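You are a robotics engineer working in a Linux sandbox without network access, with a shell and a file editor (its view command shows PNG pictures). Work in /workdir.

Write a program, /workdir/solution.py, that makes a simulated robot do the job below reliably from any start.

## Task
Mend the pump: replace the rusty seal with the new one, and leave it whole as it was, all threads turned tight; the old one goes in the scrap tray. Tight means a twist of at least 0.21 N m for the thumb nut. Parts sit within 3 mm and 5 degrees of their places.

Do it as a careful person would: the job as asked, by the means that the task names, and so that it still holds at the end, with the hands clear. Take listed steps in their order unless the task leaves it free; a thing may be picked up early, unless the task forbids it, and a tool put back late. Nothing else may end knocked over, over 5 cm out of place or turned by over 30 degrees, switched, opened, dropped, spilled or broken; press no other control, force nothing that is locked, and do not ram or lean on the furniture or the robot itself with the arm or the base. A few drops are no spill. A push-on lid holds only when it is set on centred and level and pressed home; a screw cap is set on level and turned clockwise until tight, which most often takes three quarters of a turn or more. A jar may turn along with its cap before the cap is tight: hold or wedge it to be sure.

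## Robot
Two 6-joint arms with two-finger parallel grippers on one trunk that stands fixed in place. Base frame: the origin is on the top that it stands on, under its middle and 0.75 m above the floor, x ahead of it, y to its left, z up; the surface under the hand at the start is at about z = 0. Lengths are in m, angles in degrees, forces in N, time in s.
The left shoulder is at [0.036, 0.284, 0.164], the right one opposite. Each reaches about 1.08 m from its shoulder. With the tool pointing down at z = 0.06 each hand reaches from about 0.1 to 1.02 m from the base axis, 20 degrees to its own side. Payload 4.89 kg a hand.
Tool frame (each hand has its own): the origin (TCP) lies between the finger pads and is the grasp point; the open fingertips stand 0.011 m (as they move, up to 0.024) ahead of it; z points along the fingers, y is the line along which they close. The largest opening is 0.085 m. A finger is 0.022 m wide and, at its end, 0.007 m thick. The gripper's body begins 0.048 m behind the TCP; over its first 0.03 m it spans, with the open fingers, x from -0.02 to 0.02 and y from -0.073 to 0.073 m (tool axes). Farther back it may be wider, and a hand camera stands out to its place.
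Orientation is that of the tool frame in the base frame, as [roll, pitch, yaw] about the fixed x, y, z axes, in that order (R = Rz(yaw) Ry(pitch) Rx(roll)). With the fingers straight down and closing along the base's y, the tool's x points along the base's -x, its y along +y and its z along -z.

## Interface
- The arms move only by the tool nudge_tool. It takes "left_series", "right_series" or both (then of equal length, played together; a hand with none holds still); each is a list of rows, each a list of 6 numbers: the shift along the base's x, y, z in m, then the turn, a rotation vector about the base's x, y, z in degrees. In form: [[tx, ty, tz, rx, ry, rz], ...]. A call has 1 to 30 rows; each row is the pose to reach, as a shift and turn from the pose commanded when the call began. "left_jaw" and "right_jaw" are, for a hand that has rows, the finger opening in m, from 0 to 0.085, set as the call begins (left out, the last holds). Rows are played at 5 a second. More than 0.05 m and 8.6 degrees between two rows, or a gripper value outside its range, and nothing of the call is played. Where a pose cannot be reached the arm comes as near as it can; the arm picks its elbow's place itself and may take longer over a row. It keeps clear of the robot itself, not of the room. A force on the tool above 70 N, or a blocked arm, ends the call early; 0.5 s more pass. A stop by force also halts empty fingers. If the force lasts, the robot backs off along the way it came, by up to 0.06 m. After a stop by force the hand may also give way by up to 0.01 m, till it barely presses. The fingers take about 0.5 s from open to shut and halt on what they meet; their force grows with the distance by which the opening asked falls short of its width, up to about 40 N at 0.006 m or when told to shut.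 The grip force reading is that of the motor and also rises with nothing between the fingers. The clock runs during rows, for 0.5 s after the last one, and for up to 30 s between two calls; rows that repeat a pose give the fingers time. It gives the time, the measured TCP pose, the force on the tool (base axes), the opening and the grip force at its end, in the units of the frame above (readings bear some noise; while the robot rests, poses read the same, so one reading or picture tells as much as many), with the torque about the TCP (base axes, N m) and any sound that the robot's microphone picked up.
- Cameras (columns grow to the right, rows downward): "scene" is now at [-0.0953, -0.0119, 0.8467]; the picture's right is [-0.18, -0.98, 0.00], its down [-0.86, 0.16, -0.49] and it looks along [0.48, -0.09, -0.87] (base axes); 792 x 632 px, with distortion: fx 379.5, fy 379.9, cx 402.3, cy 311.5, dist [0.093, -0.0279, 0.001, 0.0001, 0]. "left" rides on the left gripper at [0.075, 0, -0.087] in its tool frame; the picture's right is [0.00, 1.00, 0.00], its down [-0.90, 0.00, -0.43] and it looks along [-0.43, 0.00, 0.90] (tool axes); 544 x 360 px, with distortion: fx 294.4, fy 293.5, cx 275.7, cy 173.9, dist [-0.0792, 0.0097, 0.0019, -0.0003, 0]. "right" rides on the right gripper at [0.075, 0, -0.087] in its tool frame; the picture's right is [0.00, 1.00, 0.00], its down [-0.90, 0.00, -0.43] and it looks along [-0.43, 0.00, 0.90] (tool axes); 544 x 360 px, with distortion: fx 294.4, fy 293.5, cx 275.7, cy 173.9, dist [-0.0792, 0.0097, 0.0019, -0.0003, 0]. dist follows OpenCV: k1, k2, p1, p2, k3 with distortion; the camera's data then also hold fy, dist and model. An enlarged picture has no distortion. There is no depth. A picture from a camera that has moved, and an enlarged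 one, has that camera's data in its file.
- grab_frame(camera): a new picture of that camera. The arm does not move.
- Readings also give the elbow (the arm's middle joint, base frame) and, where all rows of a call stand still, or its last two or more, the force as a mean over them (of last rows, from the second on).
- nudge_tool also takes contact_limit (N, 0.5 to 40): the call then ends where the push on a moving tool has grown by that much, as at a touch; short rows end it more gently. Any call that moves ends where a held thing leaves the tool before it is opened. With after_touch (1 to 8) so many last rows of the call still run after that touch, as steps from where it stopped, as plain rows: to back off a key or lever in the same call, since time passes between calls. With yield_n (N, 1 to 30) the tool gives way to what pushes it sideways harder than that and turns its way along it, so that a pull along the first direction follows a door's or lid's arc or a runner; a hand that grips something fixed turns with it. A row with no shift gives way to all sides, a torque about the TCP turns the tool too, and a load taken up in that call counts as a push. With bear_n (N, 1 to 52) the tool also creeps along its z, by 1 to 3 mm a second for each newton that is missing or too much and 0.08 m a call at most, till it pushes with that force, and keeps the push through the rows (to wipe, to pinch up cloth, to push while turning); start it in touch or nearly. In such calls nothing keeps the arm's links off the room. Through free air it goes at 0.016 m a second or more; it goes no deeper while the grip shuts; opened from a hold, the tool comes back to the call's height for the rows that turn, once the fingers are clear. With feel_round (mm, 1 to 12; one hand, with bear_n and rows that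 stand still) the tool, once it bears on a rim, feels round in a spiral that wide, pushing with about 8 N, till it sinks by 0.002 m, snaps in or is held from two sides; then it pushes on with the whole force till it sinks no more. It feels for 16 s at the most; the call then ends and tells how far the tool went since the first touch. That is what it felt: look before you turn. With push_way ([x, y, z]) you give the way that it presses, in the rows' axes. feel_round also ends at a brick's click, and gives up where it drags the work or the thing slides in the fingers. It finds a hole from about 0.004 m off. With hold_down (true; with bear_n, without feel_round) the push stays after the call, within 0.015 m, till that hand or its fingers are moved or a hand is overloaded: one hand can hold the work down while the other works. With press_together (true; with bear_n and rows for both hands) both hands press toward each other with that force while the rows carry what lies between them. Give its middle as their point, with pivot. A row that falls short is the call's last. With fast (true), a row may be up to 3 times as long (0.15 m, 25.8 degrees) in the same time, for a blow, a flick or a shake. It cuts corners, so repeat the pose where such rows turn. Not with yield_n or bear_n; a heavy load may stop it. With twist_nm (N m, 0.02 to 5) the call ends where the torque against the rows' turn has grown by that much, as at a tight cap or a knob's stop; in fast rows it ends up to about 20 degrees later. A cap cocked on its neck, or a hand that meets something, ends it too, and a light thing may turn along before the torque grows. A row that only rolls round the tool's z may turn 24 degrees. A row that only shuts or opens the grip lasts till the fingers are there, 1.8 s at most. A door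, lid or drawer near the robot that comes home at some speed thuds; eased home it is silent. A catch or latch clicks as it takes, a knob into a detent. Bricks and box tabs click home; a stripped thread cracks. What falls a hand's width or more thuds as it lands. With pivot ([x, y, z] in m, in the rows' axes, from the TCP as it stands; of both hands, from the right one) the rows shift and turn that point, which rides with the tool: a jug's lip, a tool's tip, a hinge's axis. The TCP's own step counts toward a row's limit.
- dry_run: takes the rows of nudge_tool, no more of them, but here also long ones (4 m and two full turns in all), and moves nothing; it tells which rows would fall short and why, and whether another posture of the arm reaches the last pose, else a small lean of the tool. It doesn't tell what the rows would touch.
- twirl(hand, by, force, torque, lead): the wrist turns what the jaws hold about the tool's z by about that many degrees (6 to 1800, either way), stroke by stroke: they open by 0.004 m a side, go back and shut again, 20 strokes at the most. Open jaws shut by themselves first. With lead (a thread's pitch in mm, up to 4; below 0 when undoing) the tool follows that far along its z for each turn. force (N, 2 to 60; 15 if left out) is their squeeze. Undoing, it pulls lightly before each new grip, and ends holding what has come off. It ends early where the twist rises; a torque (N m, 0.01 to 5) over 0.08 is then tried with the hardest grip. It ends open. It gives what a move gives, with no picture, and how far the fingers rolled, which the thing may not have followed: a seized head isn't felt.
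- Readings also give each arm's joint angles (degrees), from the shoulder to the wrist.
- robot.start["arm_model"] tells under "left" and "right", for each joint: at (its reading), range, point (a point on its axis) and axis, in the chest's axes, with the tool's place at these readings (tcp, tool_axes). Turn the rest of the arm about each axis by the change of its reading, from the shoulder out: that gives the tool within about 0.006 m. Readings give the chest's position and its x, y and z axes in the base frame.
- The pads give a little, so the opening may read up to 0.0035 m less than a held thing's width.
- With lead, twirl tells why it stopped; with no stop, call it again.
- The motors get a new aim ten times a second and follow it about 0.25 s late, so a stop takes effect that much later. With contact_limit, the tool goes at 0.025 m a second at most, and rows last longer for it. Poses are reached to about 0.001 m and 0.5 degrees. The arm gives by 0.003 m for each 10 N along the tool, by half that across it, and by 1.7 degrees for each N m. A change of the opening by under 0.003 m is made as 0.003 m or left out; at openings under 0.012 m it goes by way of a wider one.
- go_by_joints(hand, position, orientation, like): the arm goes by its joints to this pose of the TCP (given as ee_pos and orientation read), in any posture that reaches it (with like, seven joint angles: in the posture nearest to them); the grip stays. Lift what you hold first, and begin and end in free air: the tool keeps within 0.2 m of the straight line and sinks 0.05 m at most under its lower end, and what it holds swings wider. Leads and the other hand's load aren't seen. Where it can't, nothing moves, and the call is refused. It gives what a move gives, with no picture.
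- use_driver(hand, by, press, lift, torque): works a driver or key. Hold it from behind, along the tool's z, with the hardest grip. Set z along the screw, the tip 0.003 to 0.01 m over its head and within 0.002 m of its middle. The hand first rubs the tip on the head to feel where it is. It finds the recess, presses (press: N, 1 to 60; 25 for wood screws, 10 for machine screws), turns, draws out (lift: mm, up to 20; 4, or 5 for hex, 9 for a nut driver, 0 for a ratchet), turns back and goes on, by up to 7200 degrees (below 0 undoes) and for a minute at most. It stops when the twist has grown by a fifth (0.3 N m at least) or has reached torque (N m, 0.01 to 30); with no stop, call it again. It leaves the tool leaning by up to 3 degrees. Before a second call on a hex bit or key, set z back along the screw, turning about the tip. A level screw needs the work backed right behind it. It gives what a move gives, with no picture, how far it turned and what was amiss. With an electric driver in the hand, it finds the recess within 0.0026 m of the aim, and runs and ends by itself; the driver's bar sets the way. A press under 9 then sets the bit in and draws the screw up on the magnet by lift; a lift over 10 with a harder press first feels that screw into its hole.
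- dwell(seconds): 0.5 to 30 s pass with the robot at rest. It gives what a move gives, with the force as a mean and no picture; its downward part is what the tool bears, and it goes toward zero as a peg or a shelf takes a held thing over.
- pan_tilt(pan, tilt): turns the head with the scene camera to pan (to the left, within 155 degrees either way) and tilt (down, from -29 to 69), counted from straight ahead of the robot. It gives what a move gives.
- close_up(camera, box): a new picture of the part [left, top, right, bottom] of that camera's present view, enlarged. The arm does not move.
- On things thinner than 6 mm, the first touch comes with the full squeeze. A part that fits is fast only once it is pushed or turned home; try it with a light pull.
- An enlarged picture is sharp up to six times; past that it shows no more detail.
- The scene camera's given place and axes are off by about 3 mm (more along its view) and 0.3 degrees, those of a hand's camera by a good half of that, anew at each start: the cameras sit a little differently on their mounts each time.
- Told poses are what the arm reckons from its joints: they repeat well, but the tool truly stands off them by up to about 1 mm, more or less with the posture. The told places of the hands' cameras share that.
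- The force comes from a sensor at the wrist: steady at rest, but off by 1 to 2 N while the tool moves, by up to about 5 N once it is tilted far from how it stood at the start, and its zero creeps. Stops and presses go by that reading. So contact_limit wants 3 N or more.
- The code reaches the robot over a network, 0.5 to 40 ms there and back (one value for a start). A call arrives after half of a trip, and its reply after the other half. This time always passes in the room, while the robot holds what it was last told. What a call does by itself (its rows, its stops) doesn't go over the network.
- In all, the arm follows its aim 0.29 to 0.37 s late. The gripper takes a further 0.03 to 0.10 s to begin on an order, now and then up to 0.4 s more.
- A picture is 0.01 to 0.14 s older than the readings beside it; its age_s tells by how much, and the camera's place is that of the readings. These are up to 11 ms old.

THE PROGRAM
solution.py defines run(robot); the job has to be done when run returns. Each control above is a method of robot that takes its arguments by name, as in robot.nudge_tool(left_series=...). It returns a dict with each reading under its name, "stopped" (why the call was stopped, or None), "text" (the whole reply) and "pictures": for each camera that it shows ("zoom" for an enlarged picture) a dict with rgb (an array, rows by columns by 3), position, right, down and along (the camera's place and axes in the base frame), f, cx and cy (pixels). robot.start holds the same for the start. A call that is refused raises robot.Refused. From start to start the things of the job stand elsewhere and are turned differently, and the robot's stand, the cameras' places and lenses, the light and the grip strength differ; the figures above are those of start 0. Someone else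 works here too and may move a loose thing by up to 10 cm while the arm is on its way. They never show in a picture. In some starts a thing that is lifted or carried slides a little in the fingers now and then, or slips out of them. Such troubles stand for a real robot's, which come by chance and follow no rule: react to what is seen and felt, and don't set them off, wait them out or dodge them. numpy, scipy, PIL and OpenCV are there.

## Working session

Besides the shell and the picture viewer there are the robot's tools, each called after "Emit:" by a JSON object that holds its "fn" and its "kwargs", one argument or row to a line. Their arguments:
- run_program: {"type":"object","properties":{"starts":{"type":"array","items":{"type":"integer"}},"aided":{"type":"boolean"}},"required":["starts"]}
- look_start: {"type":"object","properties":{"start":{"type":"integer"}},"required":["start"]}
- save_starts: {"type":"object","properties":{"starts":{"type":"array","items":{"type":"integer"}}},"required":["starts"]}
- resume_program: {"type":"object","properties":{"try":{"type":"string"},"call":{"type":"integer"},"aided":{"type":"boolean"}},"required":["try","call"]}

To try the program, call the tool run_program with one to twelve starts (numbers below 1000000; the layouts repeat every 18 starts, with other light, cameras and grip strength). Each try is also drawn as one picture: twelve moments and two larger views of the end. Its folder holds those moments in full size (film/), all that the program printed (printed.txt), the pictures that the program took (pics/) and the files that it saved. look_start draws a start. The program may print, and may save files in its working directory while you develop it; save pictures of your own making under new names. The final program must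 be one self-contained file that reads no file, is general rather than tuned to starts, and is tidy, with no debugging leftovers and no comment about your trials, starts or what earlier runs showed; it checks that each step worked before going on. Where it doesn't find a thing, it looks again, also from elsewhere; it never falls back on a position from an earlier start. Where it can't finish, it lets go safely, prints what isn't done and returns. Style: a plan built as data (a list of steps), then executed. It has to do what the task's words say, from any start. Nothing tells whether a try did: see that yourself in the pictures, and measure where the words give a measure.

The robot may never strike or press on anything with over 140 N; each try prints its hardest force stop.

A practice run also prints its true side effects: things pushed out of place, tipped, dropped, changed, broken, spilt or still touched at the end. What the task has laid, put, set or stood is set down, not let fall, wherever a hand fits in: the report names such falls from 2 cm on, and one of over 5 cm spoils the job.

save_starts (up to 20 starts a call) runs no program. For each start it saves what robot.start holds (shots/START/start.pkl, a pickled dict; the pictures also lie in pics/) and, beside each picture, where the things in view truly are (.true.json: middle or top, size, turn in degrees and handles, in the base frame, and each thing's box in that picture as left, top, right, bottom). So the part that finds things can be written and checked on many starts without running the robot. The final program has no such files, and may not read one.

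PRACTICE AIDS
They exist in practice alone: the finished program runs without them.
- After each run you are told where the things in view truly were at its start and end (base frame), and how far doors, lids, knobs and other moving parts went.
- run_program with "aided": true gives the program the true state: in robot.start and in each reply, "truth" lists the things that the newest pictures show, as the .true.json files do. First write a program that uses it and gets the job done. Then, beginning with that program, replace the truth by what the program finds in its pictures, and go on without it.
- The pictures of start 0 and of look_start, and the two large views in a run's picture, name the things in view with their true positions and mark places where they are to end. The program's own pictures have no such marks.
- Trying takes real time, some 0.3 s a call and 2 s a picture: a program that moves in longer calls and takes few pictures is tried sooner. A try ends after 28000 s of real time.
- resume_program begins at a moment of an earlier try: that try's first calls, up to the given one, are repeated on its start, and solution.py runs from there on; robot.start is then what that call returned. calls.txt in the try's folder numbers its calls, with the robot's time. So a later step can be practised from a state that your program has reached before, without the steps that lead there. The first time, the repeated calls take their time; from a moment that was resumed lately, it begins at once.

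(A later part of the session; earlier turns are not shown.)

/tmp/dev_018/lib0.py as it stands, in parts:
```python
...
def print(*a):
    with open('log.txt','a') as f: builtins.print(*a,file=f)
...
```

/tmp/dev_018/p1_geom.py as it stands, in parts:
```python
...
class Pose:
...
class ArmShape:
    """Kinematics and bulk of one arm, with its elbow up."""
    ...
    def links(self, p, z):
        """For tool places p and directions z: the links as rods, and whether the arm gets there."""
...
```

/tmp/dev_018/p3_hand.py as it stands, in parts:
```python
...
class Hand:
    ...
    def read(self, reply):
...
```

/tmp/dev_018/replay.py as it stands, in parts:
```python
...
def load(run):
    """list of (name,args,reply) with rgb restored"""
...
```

```bash
cd /workdir; cat dev/spill.py dev/harness.py dev/trace.py dev/ev.py dev/ed.py dev/build.sh; cat dev/lg.py dev/tr.sh; ls runs | tail -30
```

```text
# ---- practice mishaps (development only): parts are let fall in awkward places and attitudes
_SP = dict(done=set(), rng=None, skipped=[])
def _spill(m, options):
    hand = m.hand
    try:
        goal = m.choose(options, max(hand.gap, 0.045), lambda pose: pose.backed(0.035)); m.travel(goal)
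    except NoWay as e:
        note('SPILL impossible', m.held.name, e); return
    note('INJECT drop', m.held.name, _mm((hand.pose * m.grip).p), 'tilt %.0f' % (hand.pose * m.grip).tilt)
    hand.set_jaw(hand.gap + 0.014); hand.play([np.zeros(6)] * 2); hand.move(hand.aim.backed(0.03)); hand.set_jaw(0.0)
    m.check()
_lift = Mechanic.lift
def _lift2(m):
    rng = _SP['rng'] = _SP['rng'] or np.random.default_rng(int(np.asarray(m.hand.robot.start['pictures']['right']['rgb']).sum()))
    _lift(m); part, b = m.held, m.bench
    if part.name in _SP['done'] or m.hand.aim.p[2] < 0.12: return
    _SP['done'].add(part.name); yaws = np.arange(-180.0, 180.0, 20.0)
    def over(xy, heights, leans):
        return [(300 * h + 0.1 * abs(l - leans[0]), Pose(at_height(xy, h), tool_down(y, l)).backed(0.018)) for h in heights for l in leans for y in yaws]
    if part.name == 'nut 1' and rng.random() < 0.5:
        _spill(m, over(b.tray.apply([rng.choice([-0.038, 0.038]), rng.choice([-0.028, 0.028]), 0]), (0.04, 0.05, 0.07), (0, -20, 20, -40)))
    elif part.name == 'nut 2' and rng.random() < 0.6:
        _spill(m, over(0.068 * heading(rng.choice([-1, 1, 1]) * rng.uniform(35, 60)), (0.03, 0.05, 0.08, 0.11, 0.14), (-45, -30, -15, 0, 15, 30)))
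    elif part.name == 'nut 3' and rng.random() < 0.5:
        _spill(m, over(b.pump.p + 0.083 * heading(rng.uniform(100, 260)), (0.03, 0.05, 0.08, 0.11, 0.14), (-45, -30, -15, 0, 15, 30)))
    elif not part.small and rng.random() < 0.8:
        spots = b.free_spots(part, 30); rng.shuffle(spots)
        _spill(m, [(k + c, p) for k, s in enumerate(spots[:8]) for c, p in over(s, (0.09, 0.11, 0.13), (-100,))])
    elif part.name == 'shaft cap' and rng.random() < 0.4:
        _spill(m, over(b.pump.p + 0.027 * heading(rng.uniform(0, 360)), (0.18, 0.195), (rng.choice([0, -45]),)))
    elif part.name == 'rusty seal' and rng.random() < 0.6:
        _spill(m, over(b.pump.p + 0.021 * heading(rng.uniform(0, 360)), (0.18, 0.195, 0.21), (rng.choice([0, -60, -80]),)))
Mechanic.lift = _lift2
def print(*a):
    note('PRINT', *a)
    if a not in _said and 'slipped' not in a[0]: _bi.print(a[0][:90])
    _said.append(a)
_make_plan2 = make_plan
def make_plan(m):
    def tolerant(task, action):
        fails = []
        def f(*a):
            if any(p in _SP['skipped'] for p in a): return
            try: return action(*a)
            except Trouble as e:
                if 'slipped' not in str(e): fails.append(e)
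                if len(fails) < 4 and 'not found' not in str(e): raise
                print('SKIP ' + task + ': ' + str(e)); _SP['skipped'] += a
                if len(_SP['skipped']) > 2 or not a or m.held: raise RuntimeError('dev: gave up')
        return f
    return [(t, tolerant(t, a), p) for t, a, p in _make_plan2(m) if 'tight' not in t]


# ================= development harness (not part of the final program)
import pickle as _pickle, time as _time, traceback as _tb, builtins as _bi
_T0 = _time.time(); _LIMIT = 13000; _PICS = 560
def note(*a):
    with open('log.txt', 'a') as f: _bi.print(*a, file=f)
def _things(o):
    t = o.get('truth')
    return (t['things'] if isinstance(t, dict) else t) or []
class _Spy:
    def __init__(s, robot):
        s._r = robot; s.start = robot.start; s.Refused = robot.Refused; s.n = 0; s.pics = 0; s.dry = 0; s.truth = []; s.last = robot.start
        s._keep('start', {}, robot.start)
    def _keep(s, name, k, o):
        o = dict(o)
        if o.get('pictures'):
            o['pictures'] = {c: {a: b for a, b in p.items() if a != 'rgb'} for c, p in o['pictures'].items()}
        with open('replies.pkl', 'ab') as f: _pickle.dump((name, k, o), f)
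    def __getattr__(s, name):
        fn = getattr(s._r, name)
        def call(**k):
            t = _time.time()
            if t - _T0 > _LIMIT or s.pics > _PICS: raise RuntimeError('dev limit')
            try: o = fn(**k)
            except s.Refused as e:
                note('  REFUSED', name, e); s._keep(name, k, {'refused': str(e)}); raise
            s.n += 1
            if name != 'dry_run': s._keep(name, k, o)
            if 'time' in o: s.last = o
            if name in ('close_up', 'grab_frame'):
                s.pics += 1; s.truth = _things(o)
                note('  #%d picture %d %s %s' % (s.n, s.pics, name, k))
            elif name == 'dry_run':
                s.dry += 1
                for a in o:
                    if 'short' in a: note('  dry', str(o[a])[str(o[a]).find('('):][:150])
            else:
                h = k.get('hand') or ('left' if 'left_series' in k else 'right')
                rows = k.get(h + '_series', [])
                extra = {a: b for a, b in k.items() if 'series' not in a}
                snd = [l for l in o['text'].split('\n') if 'sound' in l or 'hear' in l]
                note('  #%d t=%.0f(%.0fs) %s %s n=%d %s | p %s o %s F %s T %s gap %s %s q6 %s%s%s' % (s.n, o['time'], _time.time() - t, h[0], name[:5], len(rows), extra, o[h + '_ee_pos'], o[h + '_orientation'], o[h + '_ft_force'], o[h + '_ft_torque'], o[h + '_finger_gap'], o[h + '_finger_force'], o[h + '_joint angles'][6], ' STOP ' + o['stopped'][:110] if o['stopped'] else '', ' ' + str(snd) if snd else ''))
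            return o
        return call
_plain_run = run
def run(robot):
    try: _plain_run(_Spy(robot))
    except Exception:
        note(_tb.format_exc()); _bi.print(_tb.format_exc()[-150:])


# ---- tracing of the vision results (development only)
_R = [None]; _fits = []
_said = []
def print(*a):
    note('PRINT', *a)
    if a not in _said: _bi.print(a[0][:110])
    _said.append(a)
    if _said.count(a) >= 3: raise RuntimeError('dev: same trouble thrice')
def _mm(v): return (np.array(v) * 1000).round(1).tolist()
_NAMES = {'cover': 'pump cover', 'diffuser': 'diffuser plate'}
def _true(part, pose):
    name = 'thumb nut' if 'nut' in part.name else _NAMES.get(part.name, part.name)
    c = pose.apply(part.height / 2 * UP)
    xs = sorted((x for x in _R[0].truth if x['name'] == name), key=lambda x: np.linalg.norm(np.array(x['centre']) - c))
    return 'TRUE %s tilt %s yaw %s' % (xs[0]['centre'], xs[0].get('tilt'), xs[0]['yaw']) if xs else ''
_fit_edges = fit_edges
def fit_edges(*a, **k):
    f = _fit_edges(*a, **k); _fits.append(f); del _fits[:-40]; return f
def _wrap(cls, name, after):
    fn = getattr(cls, name)
    def w(self, *a, **k):
        t = _time.time(); r = fn(self, *a, **k); after(self, r, *a, **k)
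        if _time.time() - t > 6 and cls is Bench: note('   SLOW', name, round(_time.time() - t))
        return r
    setattr(cls, name, w)
def _confirm(s, r, part, views, *a, **k):
    f = _fits[-1]; note('   confirm', part.name, r, _mm(f.pose.p), 'tilt %.1f yaw %.1f share %.2f n %d col %.2f' % (f.pose.tilt, f.pose.yaw, f.share, sum(f.counts), part.colour_share(views, f.pose, s.bodies(but=part))), _true(part, f.pose))
_wrap(Bench, 'confirm', _confirm)
_wrap(Bench, 'fit_pump', lambda s, r, views, *a, **k: note('   pump', bool(r), _mm((r or _fits[-1]).pose.p)[:2], 'yaw %.2f share %.2f worst %.2f n %d views %d' % ((r or _fits[-1]).pose.yaw, (r or _fits[-1]).share, (r or _fits[-1]).worst, sum((r or _fits[-1]).counts), len(views)), ('mount %s %s' % (_mm(r.mount.p), turn_between(np.eye(3), r.mount.R).round(2))) if r and k.get('mount_slack') else ''))
_wrap(Bench, 'find_pump', lambda s, r, *a: note('   find_pump', r, s.pump and (_mm(s.pump.p), s.pump.yaw)))
_wrap(Eye, 'balance', lambda s, r, *a: note('   cast', s.cast.round(3)))
_wrap(Bench, 'chart_room', lambda s, r, *a: note('   backdrop', len(s.backdrop), [_mm(c.cell_contents.p) for f in s.backdrop for c in f.__closure__ if isinstance(c.cell_contents, Pose)]))
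_wrap(Bench, 'sightings', lambda s, r, part, *a: note('   sightings', part.name, [_mm(p) for p in r]))
_wrap(Bench, 'find_tray', lambda s, r, *a: note('   tray', r, s.tray and (_mm(s.tray.p), s.tray.yaw)))
_wrap(Mechanic, 'check_grip', lambda s, r: note('   grip', s.held.name, '' if r[1] else 'SLID', _mm(s.grip.p), 'tilt %.1f' % s.grip.tilt, 'steady %.2f slid %.2f n %d' % (_fits[-2].share, _fits[-1].share, sum(_fits[-2].counts)), 'slid at', _mm((r[0].tool.inverse() * _fits[-1].pose).p), 'world', _mm((r[0].tool * s.grip).p), _true(s.held, r[0].tool * s.grip)))
_wrap(Mechanic, 'grasp', lambda s, r, part: note('   grasped', part.name, _mm(s.grip.p), 'tilt %.1f' % s.grip.tilt))
_wrap(Mechanic, 'drag_out', lambda s, r, part: note('   dragged', part.name))
_wrap(Mechanic, 'choose', lambda s, r, *a: note('   chose', _mm(r.p), 'yaw %.0f lean %.0f' % (r.yaw, 180 - r.tilt), 'dry', _R[0].dry))
_make_plan = make_plan
def make_plan(m):
    _R[0] = m.hand.robot; _R.append(m)
    def logged(task, action):
        def f(*a): note('STEP', task); return action(*a)
        return f
    return [(t, logged(t, a), p) for t, a, p in _make_plan(m)]
# offline access to a full run: list of (view, following log line)
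import sys,re,glob,json; sys.path.insert(0,'/workdir/dev')
exec(open('/workdir/dev/vis.py').read()); exec(open('/workdir/dev/p3_hand.py').read()); exec(open('/workdir/dev/p4_bench.py').read())
def run_items(run):
    run='/workdir/runs/'+run; L=open(run+'/log.txt').read().split('\n'); mount=I
    for l in L:
        m=re.search(r'mount (\[.*?\]) \[(.*?)\]',l)
        if m: mount=mount*Pose(np.array(eval(m[1]))/1000,turn(np.array(m[2].split(),float)))
    R=load(run); s=R[0][2]; p=dict(s['pictures']['right'],rgb=np.zeros((4,4,3)))
    tool=Pose(np.array(s['right_ee_pos']),Rotation.from_euler('xyz',s['right_orientation'],degrees=True).as_matrix())
    seat=tool.inverse()*View(p,I,I,0).camera; pics=[]; gap=.085
    for n,a,o in R:
        if 'right_finger_gap' in o: gap=o['right_finger_gap']
        if n in('grab_frame','close_up'): pics.append((list(o['pictures'].values())[0],gap,things(o)))
    def view(k):
        p,gap,T=pics[k-1]; p=rgb(p); v=View(p,seat,mount,gap); v.raw=p['rgb']; v.things=T; return v
    items=[]; k=0
    for l in L:
        m=re.search(r' picture (\d+)',l)
        if m: k=int(m[1])
        elif not l.startswith('  #'): items.append((k,l))
    return view,items
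def edit(f,*pairs):
    s=open(f).read()
    for a,b in pairs:
        assert s.count(a)==1,(f,a,s.count(a))
        s=s.replace(a,b)
    open(f,'w').write(s)
def between(f,a,b,new):
    s=open(f).read(); i=s.index(a); j=s.index(b,i); open(f,'w').write(s[:i]+new+s[j:])
P1,P2,P3,P4,P5=['/workdir/dev/'+n+'.py' for n in ('p1_geom','p2_vision','p3_hand','p4_bench','p5_job')]
#!/bin/bash
# build.sh [extra footer files]  -> solution.py
cd /workdir; cat dev/p1_geom.py dev/p2_vision.py dev/p3_hand.py dev/p4_bench.py dev/p5_job.py "$@" > solution.py
import sys,re
# lg.py run "from-regex" "to-regex" : compact log
run,a,b=sys.argv[1:4]; on=False; skip=int(sys.argv[4]) if len(sys.argv)>4 else 0
for l in open(f'/workdir/runs/{run}/log.txt'):
    if on and re.search(b,l): break
    if not on and re.search(a,l):
        if skip: skip-=1; continue
        on=True
    if on:
        l=re.sub(r"\(\d+s\) r nudge",'',l.rstrip()); l=re.sub(r"\{'camera.*",'',l).replace("'right_jaw'",'jaw').replace("'contact_limit'",'cl').replace(' {} |','').replace(', ',' ')
        l=re.sub(r' o \[(\S+) (\S+) (\S+)\]',lambda m:' o[%.1f %s %s]'%(((float(m[1]))%360-180),m[2],m[3]),l)
        if ' picture ' in l and '-p' not in sys.argv: continue
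        print(l[:215])
#!/bin/bash
# tr.sh run "regex" before after : condensed log around a trouble
grep -vE "dry \(|tray True|SLOW| picture " runs/$1/log.txt | grep -E "^   |PRINT|INJ|STEP|contact_limit': [0-9]*\}.*STOP|jaw': 0.0\}|heard" | sed -e 's/STOP stopped in row \([0-9]*\)[^[]*/STOP \1 /' -e 's/ F \[.*gap/ gap/' -e 's/confirm/cf/' -e 's/ tilt/ t/g' -e 's/ yaw/ y/g' -e 's/([0-9]*s) r nudge//' -e "s/'contact_limit'/cl/" -e "s/'right_jaw'/jaw/" -e 's/, / /g' | cut -c1-160 | grep -E -m${5:-1} -B$3 -A$4 "$2"
016_start306
016_start307
016_start308
016_start309
016_start310
016_start311
017_start396
017_start398
017_start399
017_start401
017_start404
017_start405
017_start406
017_start407
017_start409
017_start410
017_start411
017_start412
018_start500
018_start501
018_start502
018_start503
018_start504
018_start505
018_start506
018_start507
018_start508
018_start509
018_start510
018_start511
```

```bash
cd /workdir; grep -n "STOP" runs/018_start506/log.txt | grep -v "contact_limit" | cut -c1-330; grep -n "PRINT\|INJECT" runs/018_start506/log.txt | cut -c1-200
```

```text
293:  #300 t=493(4s) r nudge n=5 {} | p [0.3615, -0.3367, 0.1922] o [-0.4, -80.3, -99.7] F [1.0, -1.3, 1.0] T [-0.06, -0.12, 0.2] gap 0.0 27.9 q6 -8.9 STOP stopped in row 3 (right hand): the held thing left the tool; the commanded pose is now the measured one
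508:  #574 t=957(6s) r nudge n=3 {} | p [0.3434, -0.3086, 0.0569] o [176.8, -64.1, 122.9] F [-1.0, 2.7, 6.7] T [0.06, -0.25, 0.21] gap 0.0849 0.2 q6 12.3 STOP stopped in row 3 (right hand): the force on the tool passed its limit at 82 N (the readings are from after the
1030:  #1160 t=1709(52s) r nudge n=2 {'bear_n': 8, 'feel_round': 3} | p [0.1957, 0.1013, 0.1836] o [179.4, -0.2, 11.8] F [0.4, 0.5, 1.7] T [-0.05, 0.08, -0.01] gap 0.0372 34.8 q6 -130.5 STOP stopped in row 2 (right hand): it sank and bears again, or is held from two sides; the commanded pose is now t
1039:  #1167 t=1726(46s) r nudge n=2 {'bear_n': 8, 'feel_round': 3} | p [0.1971, 0.1019, 0.1833] o [179.3, 0.5, 13.2] F [-0.7, -1.5, 1.1] T [-0.04, 0.03, -0.02] gap 0.0372 34.6 q6 -132.2 STOP stopped in row 2 (right hand): it sank and bears again, or is held from two sides; the commanded pose is now t
1047:  #1173 t=1742(35s) r nudge n=2 {'bear_n': 8, 'feel_round': 3} | p [0.1971, 0.1015, 0.1831] o [179.5, 0.1, 12.7] F [0.0, -1.0, 1.2] T [0.02, 0.1, -0.02] gap 0.0372 33.9 q6 -131.7 STOP stopped in row 2 (right hand): it sank and bears again, or is held from two sides; the commanded pose is now t
1098:  #1219 t=1810(26s) r nudge n=2 {'bear_n': 8, 'feel_round': 3} | p [0.1939, 0.0997, 0.1856] o [179.8, 0.1, 42.1] F [0.9, 0.2, 0.5] T [-0.04, 0.09, -0.01] gap 0.0372 34.2 q6 -160.9 STOP stopped in row 2 (right hand): it sank and bears again, or is held from two sides; the commanded pose is now t
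1106:  #1225 t=1826(36s) r nudge n=2 {'bear_n': 8, 'feel_round': 3} | p [0.1935, 0.0994, 0.1857] o [179.8, -1.2, 42.5] F [1.6, 0.1, 1.0] T [0.0, 0.13, -0.01] gap 0.0372 34.7 q6 -161.1 STOP stopped in row 2 (right hand): it sank and bears again, or is held from two sides; the commanded pose is now t
1114:  #1231 t=1841(33s) r nudge n=2 {'bear_n': 8, 'feel_round': 3} | p [0.1953, 0.1005, 0.1853] o [179.8, -1.1, 43.3] F [0.6, -0.4, 0.8] T [0.0, 0.08, -0.02] gap 0.0372 34.8 q6 -162.0 STOP stopped in row 2 (right hand): it sank and bears again, or is held from two sides; the commanded pose is now t
1166:  #1278 t=1914(91s) r nudge n=2 {'bear_n': 8, 'feel_round': 3} | p [0.1949, 0.0989, 0.1838] o [179.8, -0.3, 14.1] F [1.0, 0.6, 1.2] T [0.04, 0.09, -0.03] gap 0.0372 34.3 q6 -132.9 STOP stopped in row 2 (right hand): it sank and bears again, or is held from two sides; the commanded pose is now t
1174:  #1284 t=1930(59s) r nudge n=2 {'bear_n': 8, 'feel_round': 3} | p [0.197, 0.1016, 0.1838] o [179.4, 0.6, 12.8] F [0.9, -1.3, 0.2] T [-0.07, 0.17, -0.03] gap 0.0372 34.9 q6 -132.0 STOP stopped in row 2 (right hand): it sank and bears again, or is held from two sides; the commanded pose is now t
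1182:  #1290 t=1946(46s) r nudge n=2 {'bear_n': 8, 'feel_round': 3} | p [0.1973, 0.0984, 0.1836] o [-179.1, -0.1, 11.4] F [0.1, 1.0, 1.1] T [0.04, 0.12, -0.02] gap 0.0372 35.2 q6 -130.9 STOP stopped in row 2 (right hand): it sank and bears again, or is held from two sides; the commanded pose is now t
1233:  #1336 t=2017(41s) r nudge n=2 {'bear_n': 8, 'feel_round': 3} | p [0.1968, 0.1017, 0.1838] o [179.3, 0.8, 12.3] F [1.2, -1.8, 1.8] T [-0.09, 0.15, -0.01] gap 0.0372 34.6 q6 -131.4 STOP stopped in row 2 (right hand): it sank and bears again, or is held from two sides; the commanded pose is now t
1241:  #1342 t=2034(35s) r nudge n=2 {'bear_n': 8, 'feel_round': 3} | p [0.1956, 0.1011, 0.1837] o [179.5, 0.0, 13.8] F [2.1, -0.2, 1.5] T [0.0, 0.11, -0.03] gap 0.0372 34.5 q6 -132.7 STOP stopped in row 2 (right hand): it sank and bears again, or is held from two sides; the commanded pose is now t
1249:  #1348 t=2049(49s) r nudge n=2 {'bear_n': 8, 'feel_round': 3} | p [0.1962, 0.1018, 0.1835] o [179.5, -0.3, 11.4] F [1.4, -1.1, 1.4] T [-0.02, 0.12, -0.03] gap 0.0372 34.5 q6 -130.2 STOP stopped in row 2 (right hand): it sank and bears again, or is held from two sides; the commanded pose is now t
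193:INJECT drop nut 3 [120.9, 119.7, 23.7] tilt 45
198:PRINT unscrew nut 3: the nut 3 slipped out of the fingers
287:INJECT drop cover [375.2, -257.0, 116.3] tilt 100
292:PRINT take off the cover: the cover slipped out of the fingers
294:PRINT take off the cover: the arm stopped (stopped in row 3 (right hand): the held thing left the tool; the commanded pose is now the measured one)
333:PRINT take off the cover: the fingers could not get about the cover
370:PRINT take off the cover: the fingers could not get about the cover
407:PRINT take off the cover: the fingers could not get about the cover
444:PRINT SKIP take off the cover: the fingers could not get about the cover
467:INJECT drop diffuser [245.0, -263.6, 111.9] tilt 100
472:PRINT take out the diffuser: the diffuser slipped out of the fingers
509:PRINT take out the diffuser: the arm stopped (stopped in row 3 (right hand): the force on the tool passed its limit at 82 N (the readings are from after the stop); the commanded pose is now the me
527:PRINT take out the diffuser: the diffuser is not where it was
628:INJECT drop shaft cap [170.8, 110.2, 170.8] tilt 0
633:PRINT pull off the shaft cap: the shaft cap slipped out of the fingers
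672:PRINT pull off the shaft cap: the fingers could not get about the shaft cap
711:PRINT pull off the shaft cap: the fingers could not get about the shaft cap
742:PRINT pull off the shaft cap: the fingers could not get about the shaft cap
773:PRINT SKIP pull off the shaft cap: the fingers could not get about the shaft cap
841:INJECT drop rusty seal [203.9, 83.3, 176.6] tilt 60
846:PRINT put the rusty seal in the scrap tray: the rusty seal slipped out of the fingers
1062:PRINT fit the diffuser: the diffuser did not go into its place
1129:PRINT fit the diffuser: the diffuser did not go into its place
1197:PRINT fit the diffuser: the diffuser did not go into its place
1264:PRINT SKIP fit the diffuser: the diffuser did not go into its place
```

```bash
cd /workdir; sed -n 495,535p runs/018_start506/log.txt | cut -c1-260; cat > /tmp/a.py <<'E'
exec(open('/workdir/dev/ev.py').read())
R=load('/workdir/runs/018_start506'); s=R[0][2]
A=ArmShape(s,'right')
np.set_printoptions(precision=3,suppress=True,linewidth=200)
for n,a,o in R:
    if 'time' in o and 940<o['time']<975 and n=='nudge_tool':
        P=Pose(np.array(o['right_ee_pos']),Rotation.from_euler('xyz',o['right_orientation'],degrees=True).as_matrix())
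        rods,ok=A.links(P.p,P.R[:,2])
        print(o['time'],P.p,'z',P.R[:,2],'x',P.R[:,0],'elbow',o['right_elbow'],rods[4][0],'w1',rods[4][1],'w2',rods[5][1],'w3',rods[6][1],o['right_joint angles'],o['right_ft_force'])
E
python /tmp/a.py
```

```text
   chose [324.3, -272.1, 113.4] yaw -60 lean 20 dry 182
  #561 t=927(9s) r nudge n=20 {} | p [0.3237, -0.2722, 0.1133] o [179.9, 20.0, -60.0] F [0.7, 0.8, -0.9] T [-0.06, 0.09, 0.06] gap 0.0849 0.0 q6 -133.0
  #562 picture 95 close_up {'camera': 'right', 'box': [125, 51, 424, 249]}
   chose [324.3, -206.9, 113.4] yaw 60 lean 20 dry 185
  #566 t=932(12s) r nudge n=23 {} | p [0.3244, -0.2291, 0.1131] o [-169.4, -5.3, 143.6] F [0.2, 0.4, -1.7] T [-0.1, 0.06, -0.01] gap 0.0849 0.0 q6 50.0
  #567 t=936(8s) r nudge n=13 {} | p [0.3248, -0.2069, 0.1131] o [-179.9, 19.9, 60.0] F [0.3, 0.8, -2.0] T [-0.23, 0.09, 0.01] gap 0.0849 0.1 q6 145.9
  #568 picture 96 close_up {'camera': 'right', 'box': [126, 52, 425, 250]}
   confirm diffuser True [302.6, -241.9, 22.0] tilt 179.9 yaw 38.2 share 0.80 n 743 col 0.96 
   chose [305.0, -245.9, 20.5] yaw 120 lean 70 dry 188
  #571 t=954(14s) r nudge n=19 {} | p [0.3518, -0.3269, 0.113] o [179.6, -70.1, 120.5] F [1.0, 1.1, -0.4] T [0.06, 0.0, 0.25] gap 0.0849 0.0 q6 9.6
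  #572 t=956(5s) r nudge n=3 {'right_jaw': 0.085} | p [0.3505, -0.3249, 0.0607] o [178.2, -67.9, 121.9] F [-4.4, 9.4, 29.7] T [-0.96, -1.08, 0.29] gap 0.0852 1.0 q6 10.2
  #573 picture 97 close_up {'camera': 'right', 'box': [156, 80, 395, 238]}
   confirm diffuser True [303.2, -243.2, 22.0] tilt 179.9 yaw 38.0 share 0.64 n 246 col 0.95 TRUE [0.303, -0.242, 0.011] tilt 180 yaw -70.0
  #574 t=957(6s) r nudge n=3 {} | p [0.3434, -0.3086, 0.0569] o [176.8, -64.1, 122.9] F [-1.0, 2.7, 6.7] T [0.06, -0.25, 0.21] gap 0.0849 0.2 q6 12.3 STOP stopped in row 3 (right hand): the force on the tool passed its limit at 82 N (the readings are from afte
PRINT take out the diffuser: the arm stopped (stopped in row 3 (right hand): the force on the tool passed its limit at 82 N (the readings are from after the stop); the commanded pose is now the measured one)
  #577 t=959(6s) r nudge n=7 {} | p [0.3433, -0.3103, 0.2602] o [178.1, -65.5, 121.5] F [0.9, 0.9, -0.4] T [0.05, -0.01, 0.19] gap 0.0849 0.0 q6 12.2
  #578 t=964(14s) r nudge n=24 {} | p [0.1955, 0.099, 0.2595] o [179.9, -0.9, -115.5] F [1.0, 0.9, -0.7] T [-0.12, 0.12, -0.01] gap 0.0849 0.1 q6 -3.6
  #579 picture 98 close_up {'camera': 'right', 'box': [111, 49, 441, 268]}
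  #582 t=969(11s) r nudge n=18 {} | p [0.1959, 0.0985, 0.2598] o [-179.9, -0.8, 114.6] F [0.7, 0.9, -0.7] T [-0.13, 0.09, -0.01] gap 0.0849 0.1 q6 126.0
  #583 picture 99 close_up {'camera': 'right', 'box': [110, 46, 441, 265]}
   pump True [195.3, 99.7] yaw -0.14 share 0.61 worst 0.60 n 1692 views 2 
STEP take out the diffuser
   chose [305.6, -247.2, 20.5] yaw 120 lean 70 dry 194
  #586 t=980(7s) r nudge n=16 {} | p [0.3525, -0.3294, 0.2598] o [-179.7, -70.5, 119.4] F [0.8, 0.7, -0.5] T [0.08, -0.01, 0.17] gap 0.0849 0.2 q6 9.7
  #587 t=982(5s) r nudge n=7 {'right_jaw': 0.085} | p [0.3523, -0.3282, 0.0551] o [179.5, -70.6, 120.3] F [1.3, 3.2, 3.8] T [0.22, -0.18, 0.29] gap 0.0852 0.7 q6 9.4
  #588 picture 100 close_up {'camera': 'right', 'box': [155, 78, 395, 236]}
   confirm diffuser True [303.7, -243.3, 22.0] tilt 179.9 yaw 37.9 share 0.64 n 244 col 0.93 TRUE [0.303, -0.242, 0.011] tilt 180 yaw -70.0
  #589 t=984(4s) r nudge n=3 {} | p [0.3297, -0.2864, 0.0465] o [176.1, -65.4, 122.8] F [5.2, -11.2, 61.1] T [-1.87, -2.22, -0.15] gap 0.0855 2.4 q6 12.6
  #590 picture 101 close_up {'camera': 'right', 'box': [122, 94, 421, 292]}
   confirm diffuser True [303.5, -243.0, 22.0] tilt 179.9 yaw 37.8 share 0.50 n 246 col 0.96 TRUE [0.303, -0.242, 0.011] tilt 180 yaw -70.0
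  #591 t=985(4s) r nudge n=11 {'contact_limit': 6} | p [0.3277, -0.2817, 0.0442] o [174.4, -63.0, 123.8] F [-0.8, 2.2, 4.3] T [0.07, -0.1, 0.18] gap 0.0849 0.1 q6 13.6 STOP stopped in row 3 (right hand): the force on the tool passed its limit at 76 N (the read
  #592 t=986(4s) r nudge n=3 {} | p [0.3531, -0.3303, 0.0555] o [-178.5, -71.8, 118.8] F [0.2, 3.2, 2.4] T [0.19, -0.13, 0.24] gap 0.0849 0.4 q6 9.3
PRINT take out the diffuser: the diffuser is not where it was
  #595 t=988(4s) r nudge n=7 {} | p [0.3534, -0.331, 0.2604] o [-177.9, -71.6, 118.0] F [1.0, 0.9, -0.5] T [0.09, -0.02, 0.23] gap 0.0849 0.0 q6 9.6
  #596 t=994(9s) r nudge n=26 {} | p [0.196, 0.0989, 0.2602] o [180.0, -0.9, -115.2] F [0.3, 0.7, -1.2] T [-0.11, 0.03, -0.02] gap 0.0849 0.0 q6 -3.9
  #597 picture 102 close_up {'camera': 'right', 'box': [112, 49, 442, 267]}
  #600 t=999(9s) r nudge n=18 {} | p [0.1963, 0.0986, 0.2599] o [-179.7, -0.5, 114.9] F [0.4, 1.0, -0.5] T [-0.14, 0.05, -0.01] gap 0.0849 0.0 q6 125.7
  #601 picture 103 close_up {'camera': 'right', 'box': [110, 45, 442, 264]}
   pump True [195.4, 99.7] yaw -0.19 share 0.62 worst 0.61 n 1689 views 2 
STEP take out the diffuser
  #604 t=1000(2s) r nudge n=2 {} | p [0.1964, 0.0989, 0.3008] o [-179.7, -0.5, 114.9] F [0.4, 1.2, -0.9] T [-0.18, 0.05, -0.02] gap 0.0849 0.1 q6 125.6
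954.3 [ 0.352 -0.327  0.113] z [-0.471  0.814 -0.34 ] x [-0.173  0.293  0.94 ] elbow [0.144, -0.466, 0.5779] [ 0.14  -0.472  0.578] w1 [ 0.365 -0.61   0.288] w2 [ 0.434 -0.503  0.288] w3 [ 0.466 -0.524  0.195] [-33.0, 13.0, 0.0, 124.7, 69.8, 64.8, 9.6] [1.0, 1.1, -0.4]
955.6 [ 0.35  -0.325  0.061] z [-0.463  0.803 -0.376] x [-0.199  0.319  0.927] elbow [0.1751, -0.486, 0.5681] [ 0.171 -0.491  0.568] w1 [ 0.359 -0.604  0.243] w2 [ 0.428 -0.497  0.243] w3 [ 0.463 -0.519  0.152] [-32.7, 18.2, 0.0, 128.0, 80.6, 64.8, 10.2] [-4.4, 9.4, 29.7]
956.7 [ 0.343 -0.309  0.057] z [-0.441  0.784 -0.436] x [-0.237  0.367  0.9  ] elbow [0.1561, -0.4699, 0.5749] [ 0.152 -0.475  0.575] w1 [ 0.343 -0.582  0.25 ] w2 [ 0.409 -0.473  0.25 ] w3 [ 0.45  -0.499  0.163] [-31.1, 14.6, 0.0, 131.5, 85.3, 63.6, 12.3] [-1.0, 2.7, 6.7]
958.9 [ 0.343 -0.31   0.26 ] z [-0.447  0.793 -0.414] x [-0.217  0.354  0.91 ] elbow [0.033, -0.3951, 0.587] [ 0.029 -0.401  0.587] w1 [ 0.346 -0.587  0.449] w2 [ 0.412 -0.478  0.449] w3 [ 0.452 -0.502  0.361] [-31.5, -4.9, 0.0, 115.6, 48.2, 63.6, 12.2] [0.9, 0.9, -0.4]
964.4 [0.196 0.099 0.26 ] z [-0.008 -0.013 -1.   ] x [-0.43  -0.902  0.016] elbow [0.0728, -0.3821, 0.587] [ 0.08  -0.385  0.587] w1 [ 0.26  -0.047  0.503] w2 [0.149 0.015 0.503] w3 [0.198 0.102 0.502] [60.9, 5.4, 0.0, 97.0, 101.5, 90.0, -3.6] [1.0, 0.9, -0.7]
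968.7 [0.196 0.099 0.26 ] z [-0.007  0.012 -1.   ] x [-0.416  0.909  0.014] elbow [0.0709, -0.387, 0.588] [ 0.077 -0.39   0.588] w1 [ 0.259 -0.054  0.501] w2 [0.148 0.009 0.501] w3 [0.198 0.096 0.502] [60.5, 4.6, 0.0, 98.1, 103.2, 89.3, 126.0] [0.7, 0.9, -0.7]
```

```bash
cd /workdir; grep -n "confirm cover" runs/018_start506/log.txt | cut -c1-200 | tail -5; sed -n 285,345p runs/018_start506/log.txt | grep -v picture | cut -c1-220; ls runs/018_start506 | head -30
```

```text
279:   confirm cover True [195.2, 99.1, 154.0] tilt 0.0 yaw 0.0 share 0.73 n 580 col 0.92 TRUE [0.204, 0.099, 0.176] tilt 0 yaw -90.0
326:   confirm cover True [391.2, -366.6, 43.6] tilt 180.0 yaw -27.7 share 0.66 n 1796 col 0.95 
363:   confirm cover True [391.2, -366.8, 43.7] tilt 180.0 yaw -27.7 share 0.66 n 1795 col 0.96 
400:   confirm cover True [391.2, -366.5, 43.6] tilt 180.0 yaw 92.3 share 0.66 n 1794 col 0.95 
437:   confirm cover True [391.2, -366.6, 43.7] tilt 180.0 yaw -147.6 share 0.66 n 1795 col 0.96 
  #292 t=484(25s) r nudge n=27 {} | p [0.3669, -0.3077, 0.3306] o [-1.9, -79.9, -98.2] F [0.5, -0.6, -1.5] T [-0.25, -0.06, 0.1] gap 0.0321 34.4 q6 -10.7
  #293 t=487(8s) r nudge n=7 {} | p [0.3667, -0.3073, 0.1068] o [-0.3, -80.1, -99.8] F [1.1, -1.3, -1.7] T [-0.23, -0.08, 0.24] gap 0.0321 35.2 q6 -10.8
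INJECT drop cover [375.2, -257.0, 116.3] tilt 100
  #294 t=488(3s) r nudge n=1 {'right_jaw': 0.046099999999999995} | p [0.3667, -0.3073, 0.1068] o [-0.3, -80.1, -99.8] F [1.0, -1.2, 1.3] T [-0.1, -0.1, 0.21] gap 0.0465 0.1 q6 -10.8
  #295 t=489(3s) r nudge n=2 {} | p [0.3667, -0.3073, 0.1067] o [-0.2, -80.1, -99.8] F [1.1, -1.0, 1.3] T [-0.1, -0.11, 0.21] gap 0.0465 0.1 q6 -10.8
  #296 t=490(3s) r nudge n=2 {} | p [0.3618, -0.3366, 0.1016] o [-0.3, -80.1, -99.7] F [0.8, -1.7, 0.5] T [-0.05, -0.1, 0.17] gap 0.0465 0.3 q6 -9.2
  #297 t=491(4s) r nudge n=1 {'right_jaw': 0.0} | p [0.3617, -0.3368, 0.1015] o [-0.4, -80.1, -99.7] F [0.7, -1.4, 0.6] T [0.0, -0.1, 0.16] gap 0.0 24.8 q6 -9.2
PRINT take off the cover: the cover slipped out of the fingers
  #300 t=493(4s) r nudge n=5 {} | p [0.3615, -0.3367, 0.1922] o [-0.4, -80.3, -99.7] F [1.0, -1.3, 1.0] T [-0.06, -0.12, 0.2] gap 0.0 27.9 q6 -8.9 STOP stopped in row 3 (right hand): the held thing left the tool; the com
PRINT take off the cover: the arm stopped (stopped in row 3 (right hand): the held thing left the tool; the commanded pose is now the measured one)
  #303 t=494(4s) r nudge n=3 {} | p [0.3611, -0.3362, 0.2604] o [-0.4, -80.3, -99.7] F [1.0, -0.8, 0.8] T [-0.03, -0.12, 0.18] gap 0.0 28.6 q6 -8.9
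  #304 t=501(16s) r nudge n=30 {} | p [0.2835, -0.132, 0.2603] o [125.8, 2.1, 171.4] F [0.9, -0.6, 0.9] T [0.02, -0.02, 0.12] gap 0.0 28.6 q6 -7.1
  #305 t=508(19s) r nudge n=30 {} | p [0.2055, 0.0721, 0.26] o [178.8, 3.9, -118.0] F [0.4, -0.5, 0.0] T [0.07, 0.04, 0.0] gap 0.0 27.9 q6 -4.4
  #306 t=509(5s) r nudge n=5 {} | p [0.195, 0.0992, 0.2592] o [179.8, 0.1, -115.1] F [0.5, -0.8, -0.8] T [0.11, 0.06, 0.0] gap 0.0 28.4 q6 -4.0
  #307 t=511(4s) r nudge n=1 {'right_jaw': 0.085} | p [0.195, 0.0992, 0.2592] o [179.8, 0.1, -115.1] F [0.6, -0.5, -0.8] T [0.08, 0.06, 0.0] gap 0.0852 0.0 q6 -4.0
  #311 t=515(11s) r nudge n=18 {} | p [0.1953, 0.0996, 0.2599] o [179.9, 0.1, 114.9] F [0.8, -0.7, -0.5] T [0.09, 0.09, 0.0] gap 0.0852 0.0 q6 126.2
   pump True [195.3, 99.5] yaw -0.13 share 0.62 worst 0.60 n 1378 views 2 
STEP take off the cover
  #315 t=517(3s) r nudge n=3 {} | p [0.1952, 0.0997, 0.3] o [179.9, 0.1, 114.9] F [0.4, -0.5, -0.5] T [0.06, 0.03, -0.01] gap 0.0852 0.0 q6 126.1
  #316 t=520(9s) r nudge n=14 {} | p [0.3702, -0.2867, 0.2995] o [-179.9, -0.1, 20.0] F [0.2, -0.2, -0.9] T [0.03, 0.04, 0.0] gap 0.0852 0.1 q6 159.8
  #320 t=524(8s) r nudge n=13 {} | p [0.3701, -0.2865, 0.2999] o [180.0, -0.1, 110.0] F [0.5, -0.3, -0.7] T [0.04, 0.06, 0.0] gap 0.0852 0.2 q6 69.9
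  #324 t=527(6s) r nudge n=13 {} | p [0.3702, -0.2863, 0.2996] o [179.9, -0.1, -159.8] F [-0.1, -0.5, -0.8] T [0.07, -0.02, 0.0] gap 0.0852 0.2 q6 -20.3
  #328 t=530(9s) r nudge n=13 {} | p [0.3703, -0.2861, 0.3002] o [180.0, 0.1, -70.1] F [0.4, -0.5, -0.6] T [0.07, 0.05, -0.02] gap 0.0852 0.0 q6 -110.0
   sightings cover [[395.5, -374.5, 10.0], [380.5, -665.5, 10.0], [299.5, -671.5, 10.0]]
   chose [357.9, -374.5, 113.4] yaw 180 lean 20 dry 83
  #333 t=536(12s) r nudge n=16 {} | p [0.3579, -0.3739, 0.3002] o [-179.9, 19.8, 179.9] F [0.7, -0.2, 0.7] T [0.04, 0.12, -0.01] gap 0.0852 0.1 q6 -23.8
  #334 t=538(6s) r nudge n=6 {'right_jaw': 0.085} | p [0.3582, -0.3747, 0.1134] o [-179.9, 19.8, 180.0] F [0.3, -0.7, 0.2] T [0.1, 0.04, 0.03] gap 0.0852 0.1 q6 -24.1
   chose [414.3, -407.1, 113.4] yaw -60 lean 20 dry 86
  #339 t=542(9s) r nudge n=17 {} | p [0.4143, -0.4067, 0.1131] o [-179.9, 20.2, -59.8] F [0.5, 0.3, -0.3] T [-0.01, 0.04, 0.05] gap 0.0852 0.1 q6 -149.9
   chose [414.3, -341.9, 113.4] yaw 60 lean 20 dry 89
  #344 t=547(10s) r nudge n=23 {} | p [0.4141, -0.3642, 0.1131] o [-169.2, -4.7, 142.1] F [0.4, -0.4, -0.9] T [0.03, 0.06, -0.04] gap 0.0852 0.1 q6 30.1
  #345 t=550(7s) r nudge n=13 {} | p [0.4145, -0.3424, 0.1131] o [-179.9, 20.1, 60.1] F [0.2, -0.6, -1.5] T [-0.02, 0.06, -0.02] gap 0.0852 0.0 q6 123.8
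   confirm cover True [391.2, -366.6, 43.6] tilt 180.0 yaw -27.7 share 0.66 n 1796 col 0.95 
   chose [346.2, -366.6, 67.6] yaw 180 lean 0 dry 92
  #349 t=585(9s) r nudge n=19 {} | p [0.3863, -0.3669, 0.1135] o [179.9, 0.2, 179.9] F [0.6, -0.1, -0.8] T [0.02, 0.08, -0.01] gap 0.0852 0.0 q6 -14.7
  #350 t=587(4s) r nudge n=2 {'right_jaw': 0.0} | p [0.386, -0.3667, 0.0873] o [179.9, 0.0, 179.9] F [0.6, 0.0, -0.1] T [0.0, 0.07, 0.01] gap 0.0 25.4 q6 -14.6
  #351 t=590(8s) r nudge n=14 {'contact_limit': 3} | p [0.3859, -0.3667, 0.0603] o [179.9, 0.0, 179.9] F [0.4, 0.5, -0.4] T [-0.09, 0.02, 0.01] gap 0.0 25.5 q6 -14.6
  #352 t=592(4s) r nudge n=5 {} | p [0.386, -0.3666, 0.1205] o [179.9, 0.0, 179.9] F [0.3, -0.1, -0.2] T [0.02, 0.03, -0.03] gap 0.0 24.7 q6 -14.6
   dragged cover
PRINT take off the cover: the fingers could not get about the cover
  #355 t=594(4s) r nudge n=5 {} | p [0.386, -0.3666, 0.2603] o [179.9, 0.0, 179.9] F [0.4, 0.4, -0.8] T [-0.06, 0.04, -0.02] gap 0.0 25.8 q6 -14.6
  #356 t=597(8s) r nudge n=14 {} | p [0.1951, 0.0999, 0.2602] o [-179.9, -0.3, -114.8] F [0.2, 0.2, -0.4] T [-0.02, 0.01, -0.01] gap 0.0 25.4 q6 -4.2
  #357 t=599(2s) r nudge n=1 {'right_jaw': 0.085} | p [0.1952, 0.0998, 0.2602] o [-180.0, -0.2, -114.8] F [0.3, 0.1, -0.7] T [-0.01, 0.02, -0.01] gap 0.0852 0.1 q6 -4.2
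  #361 t=603(8s) r nudge n=18 {} | p [0.1957, 0.0993, 0.2599] o [-179.8, -0.1, 115.2] F [0.2, 0.4, -0.4] T [-0.06, 0.02, -0.02] gap 0.0852 0.1 q6 125.6
   pump True [195.4, 99.6] yaw -0.19 share 0.61 worst 0.59 n 1372 views 2 
STEP take off the cover
  #365 t=605(3s) r nudge n=2 {} | p [0.1957, 0.0994, 0.3005] o [-179.8, -0.1, 115.2] F [0.4, -0.3, -1.1] T [0.04, 0.04, -0.03] gap 0.0852 0.0 q6 125.6
  #366 t=609(9s) r nudge n=16 {} | p [0.3907, -0.3669, 0.3001] o [-180.0, -0.1, 19.9] F [0.1, 0.8, -0.6] T [-0.12, 0.02, 0.0] gap 0.0852 0.0 q6 145.5
  #370 t=612(6s) r nudge n=13 {} | p [0.3915, -0.3663, 0.2999] o [179.9, 0.2, 110.1] F [-0.1, 0.0, 0.0] T [-0.01, -0.02, -0.01] gap 0.0852 0.0 q6 55.7
calls.txt
film
film.png
log.txt
pics
printed.txt
replies.pkl
solution.py
```

```bash
cd /workdir; for r in runs/018_start5*; do echo $r $(grep -m1 "tray True" $r/log.txt) $(grep -m1 "find_pump True" $r/log.txt) "|" $(grep "INJECT drop nut 1" $r/log.txt); done; sed -n '/INJECT drop nut 1/,/SKIP/p' runs/018_start501/log.txt | grep -E "picture|sightings|confirm|PRINT|chose" | cut -c1-170 | head -70
```

```text
runs/018_start500 tray True ([206.0, -174.0, 0.0], 68.00000000000001) find_pump True ([146.0, -2.0, 0.0], -4.0000000000000195) |
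runs/018_start501 tray True ([78.0, -146.0, 0.0], 12.0) find_pump True ([194.0, 150.0, 0.0], -4.0000000000000195) |
runs/018_start502 tray True ([206.0, -282.0, 0.0], 92.0) find_pump True ([194.0, 50.0, 0.0], -4.0000000000000195) | INJECT drop nut 1 [173.3, -245.1, 32.3] tilt 20
runs/018_start503 tray True ([206.0, -234.0, 0.0], 88.0) find_pump True ([198.0, 98.0, 0.0], -4.0000000000000195) | INJECT drop nut 1 [174.3, -272.4, 32.0] tilt 20
runs/018_start504 tray True ([154.0, -234.0, 0.0], 88.0) find_pump True ([146.0, 98.0, 0.0], -4.0000000000000195) | INJECT drop nut 1 [126.8, -194.9, 31.2] tilt 0
runs/018_start505 tray True ([206.0, -278.0, 0.0], 88.0) find_pump True ([194.0, 50.0, 0.0], -4.0000000000000195) |
runs/018_start506 tray True ([166.0, -86.0, 0.0], 59.99999999999999) find_pump True ([194.0, 98.0, 0.0], -4.0000000000000195) |
runs/018_start507 tray True ([90.0, -122.0, 0.0], 12.0) find_pump True ([194.0, 150.0, 0.0], -4.0000000000000195) | INJECT drop nut 1 [58.0, -157.0, 31.8] tilt 0
runs/018_start508 tray True ([202.0, -234.0, 0.0], 88.0) find_pump True ([198.0, 98.0, 0.0], -4.0000000000000195) | INJECT drop nut 1 [170.1, -272.4, 31.5] tilt 20
runs/018_start509 tray True ([214.0, -98.0, 0.0], 148.0) find_pump True ([194.0, 98.0, 0.0], -4.0000000000000195) | INJECT drop nut 1 [261.2, -94.5, 31.6] tilt 0
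runs/018_start510 tray True ([206.0, -230.0, 0.0], 88.0) find_pump True ([194.0, 98.0, 0.0], -4.0000000000000195) |
runs/018_start511 tray True ([206.0, -234.0, 0.0], 88.0) find_pump True ([198.0, 102.0, 0.0], -4.0000000000000195) |
```

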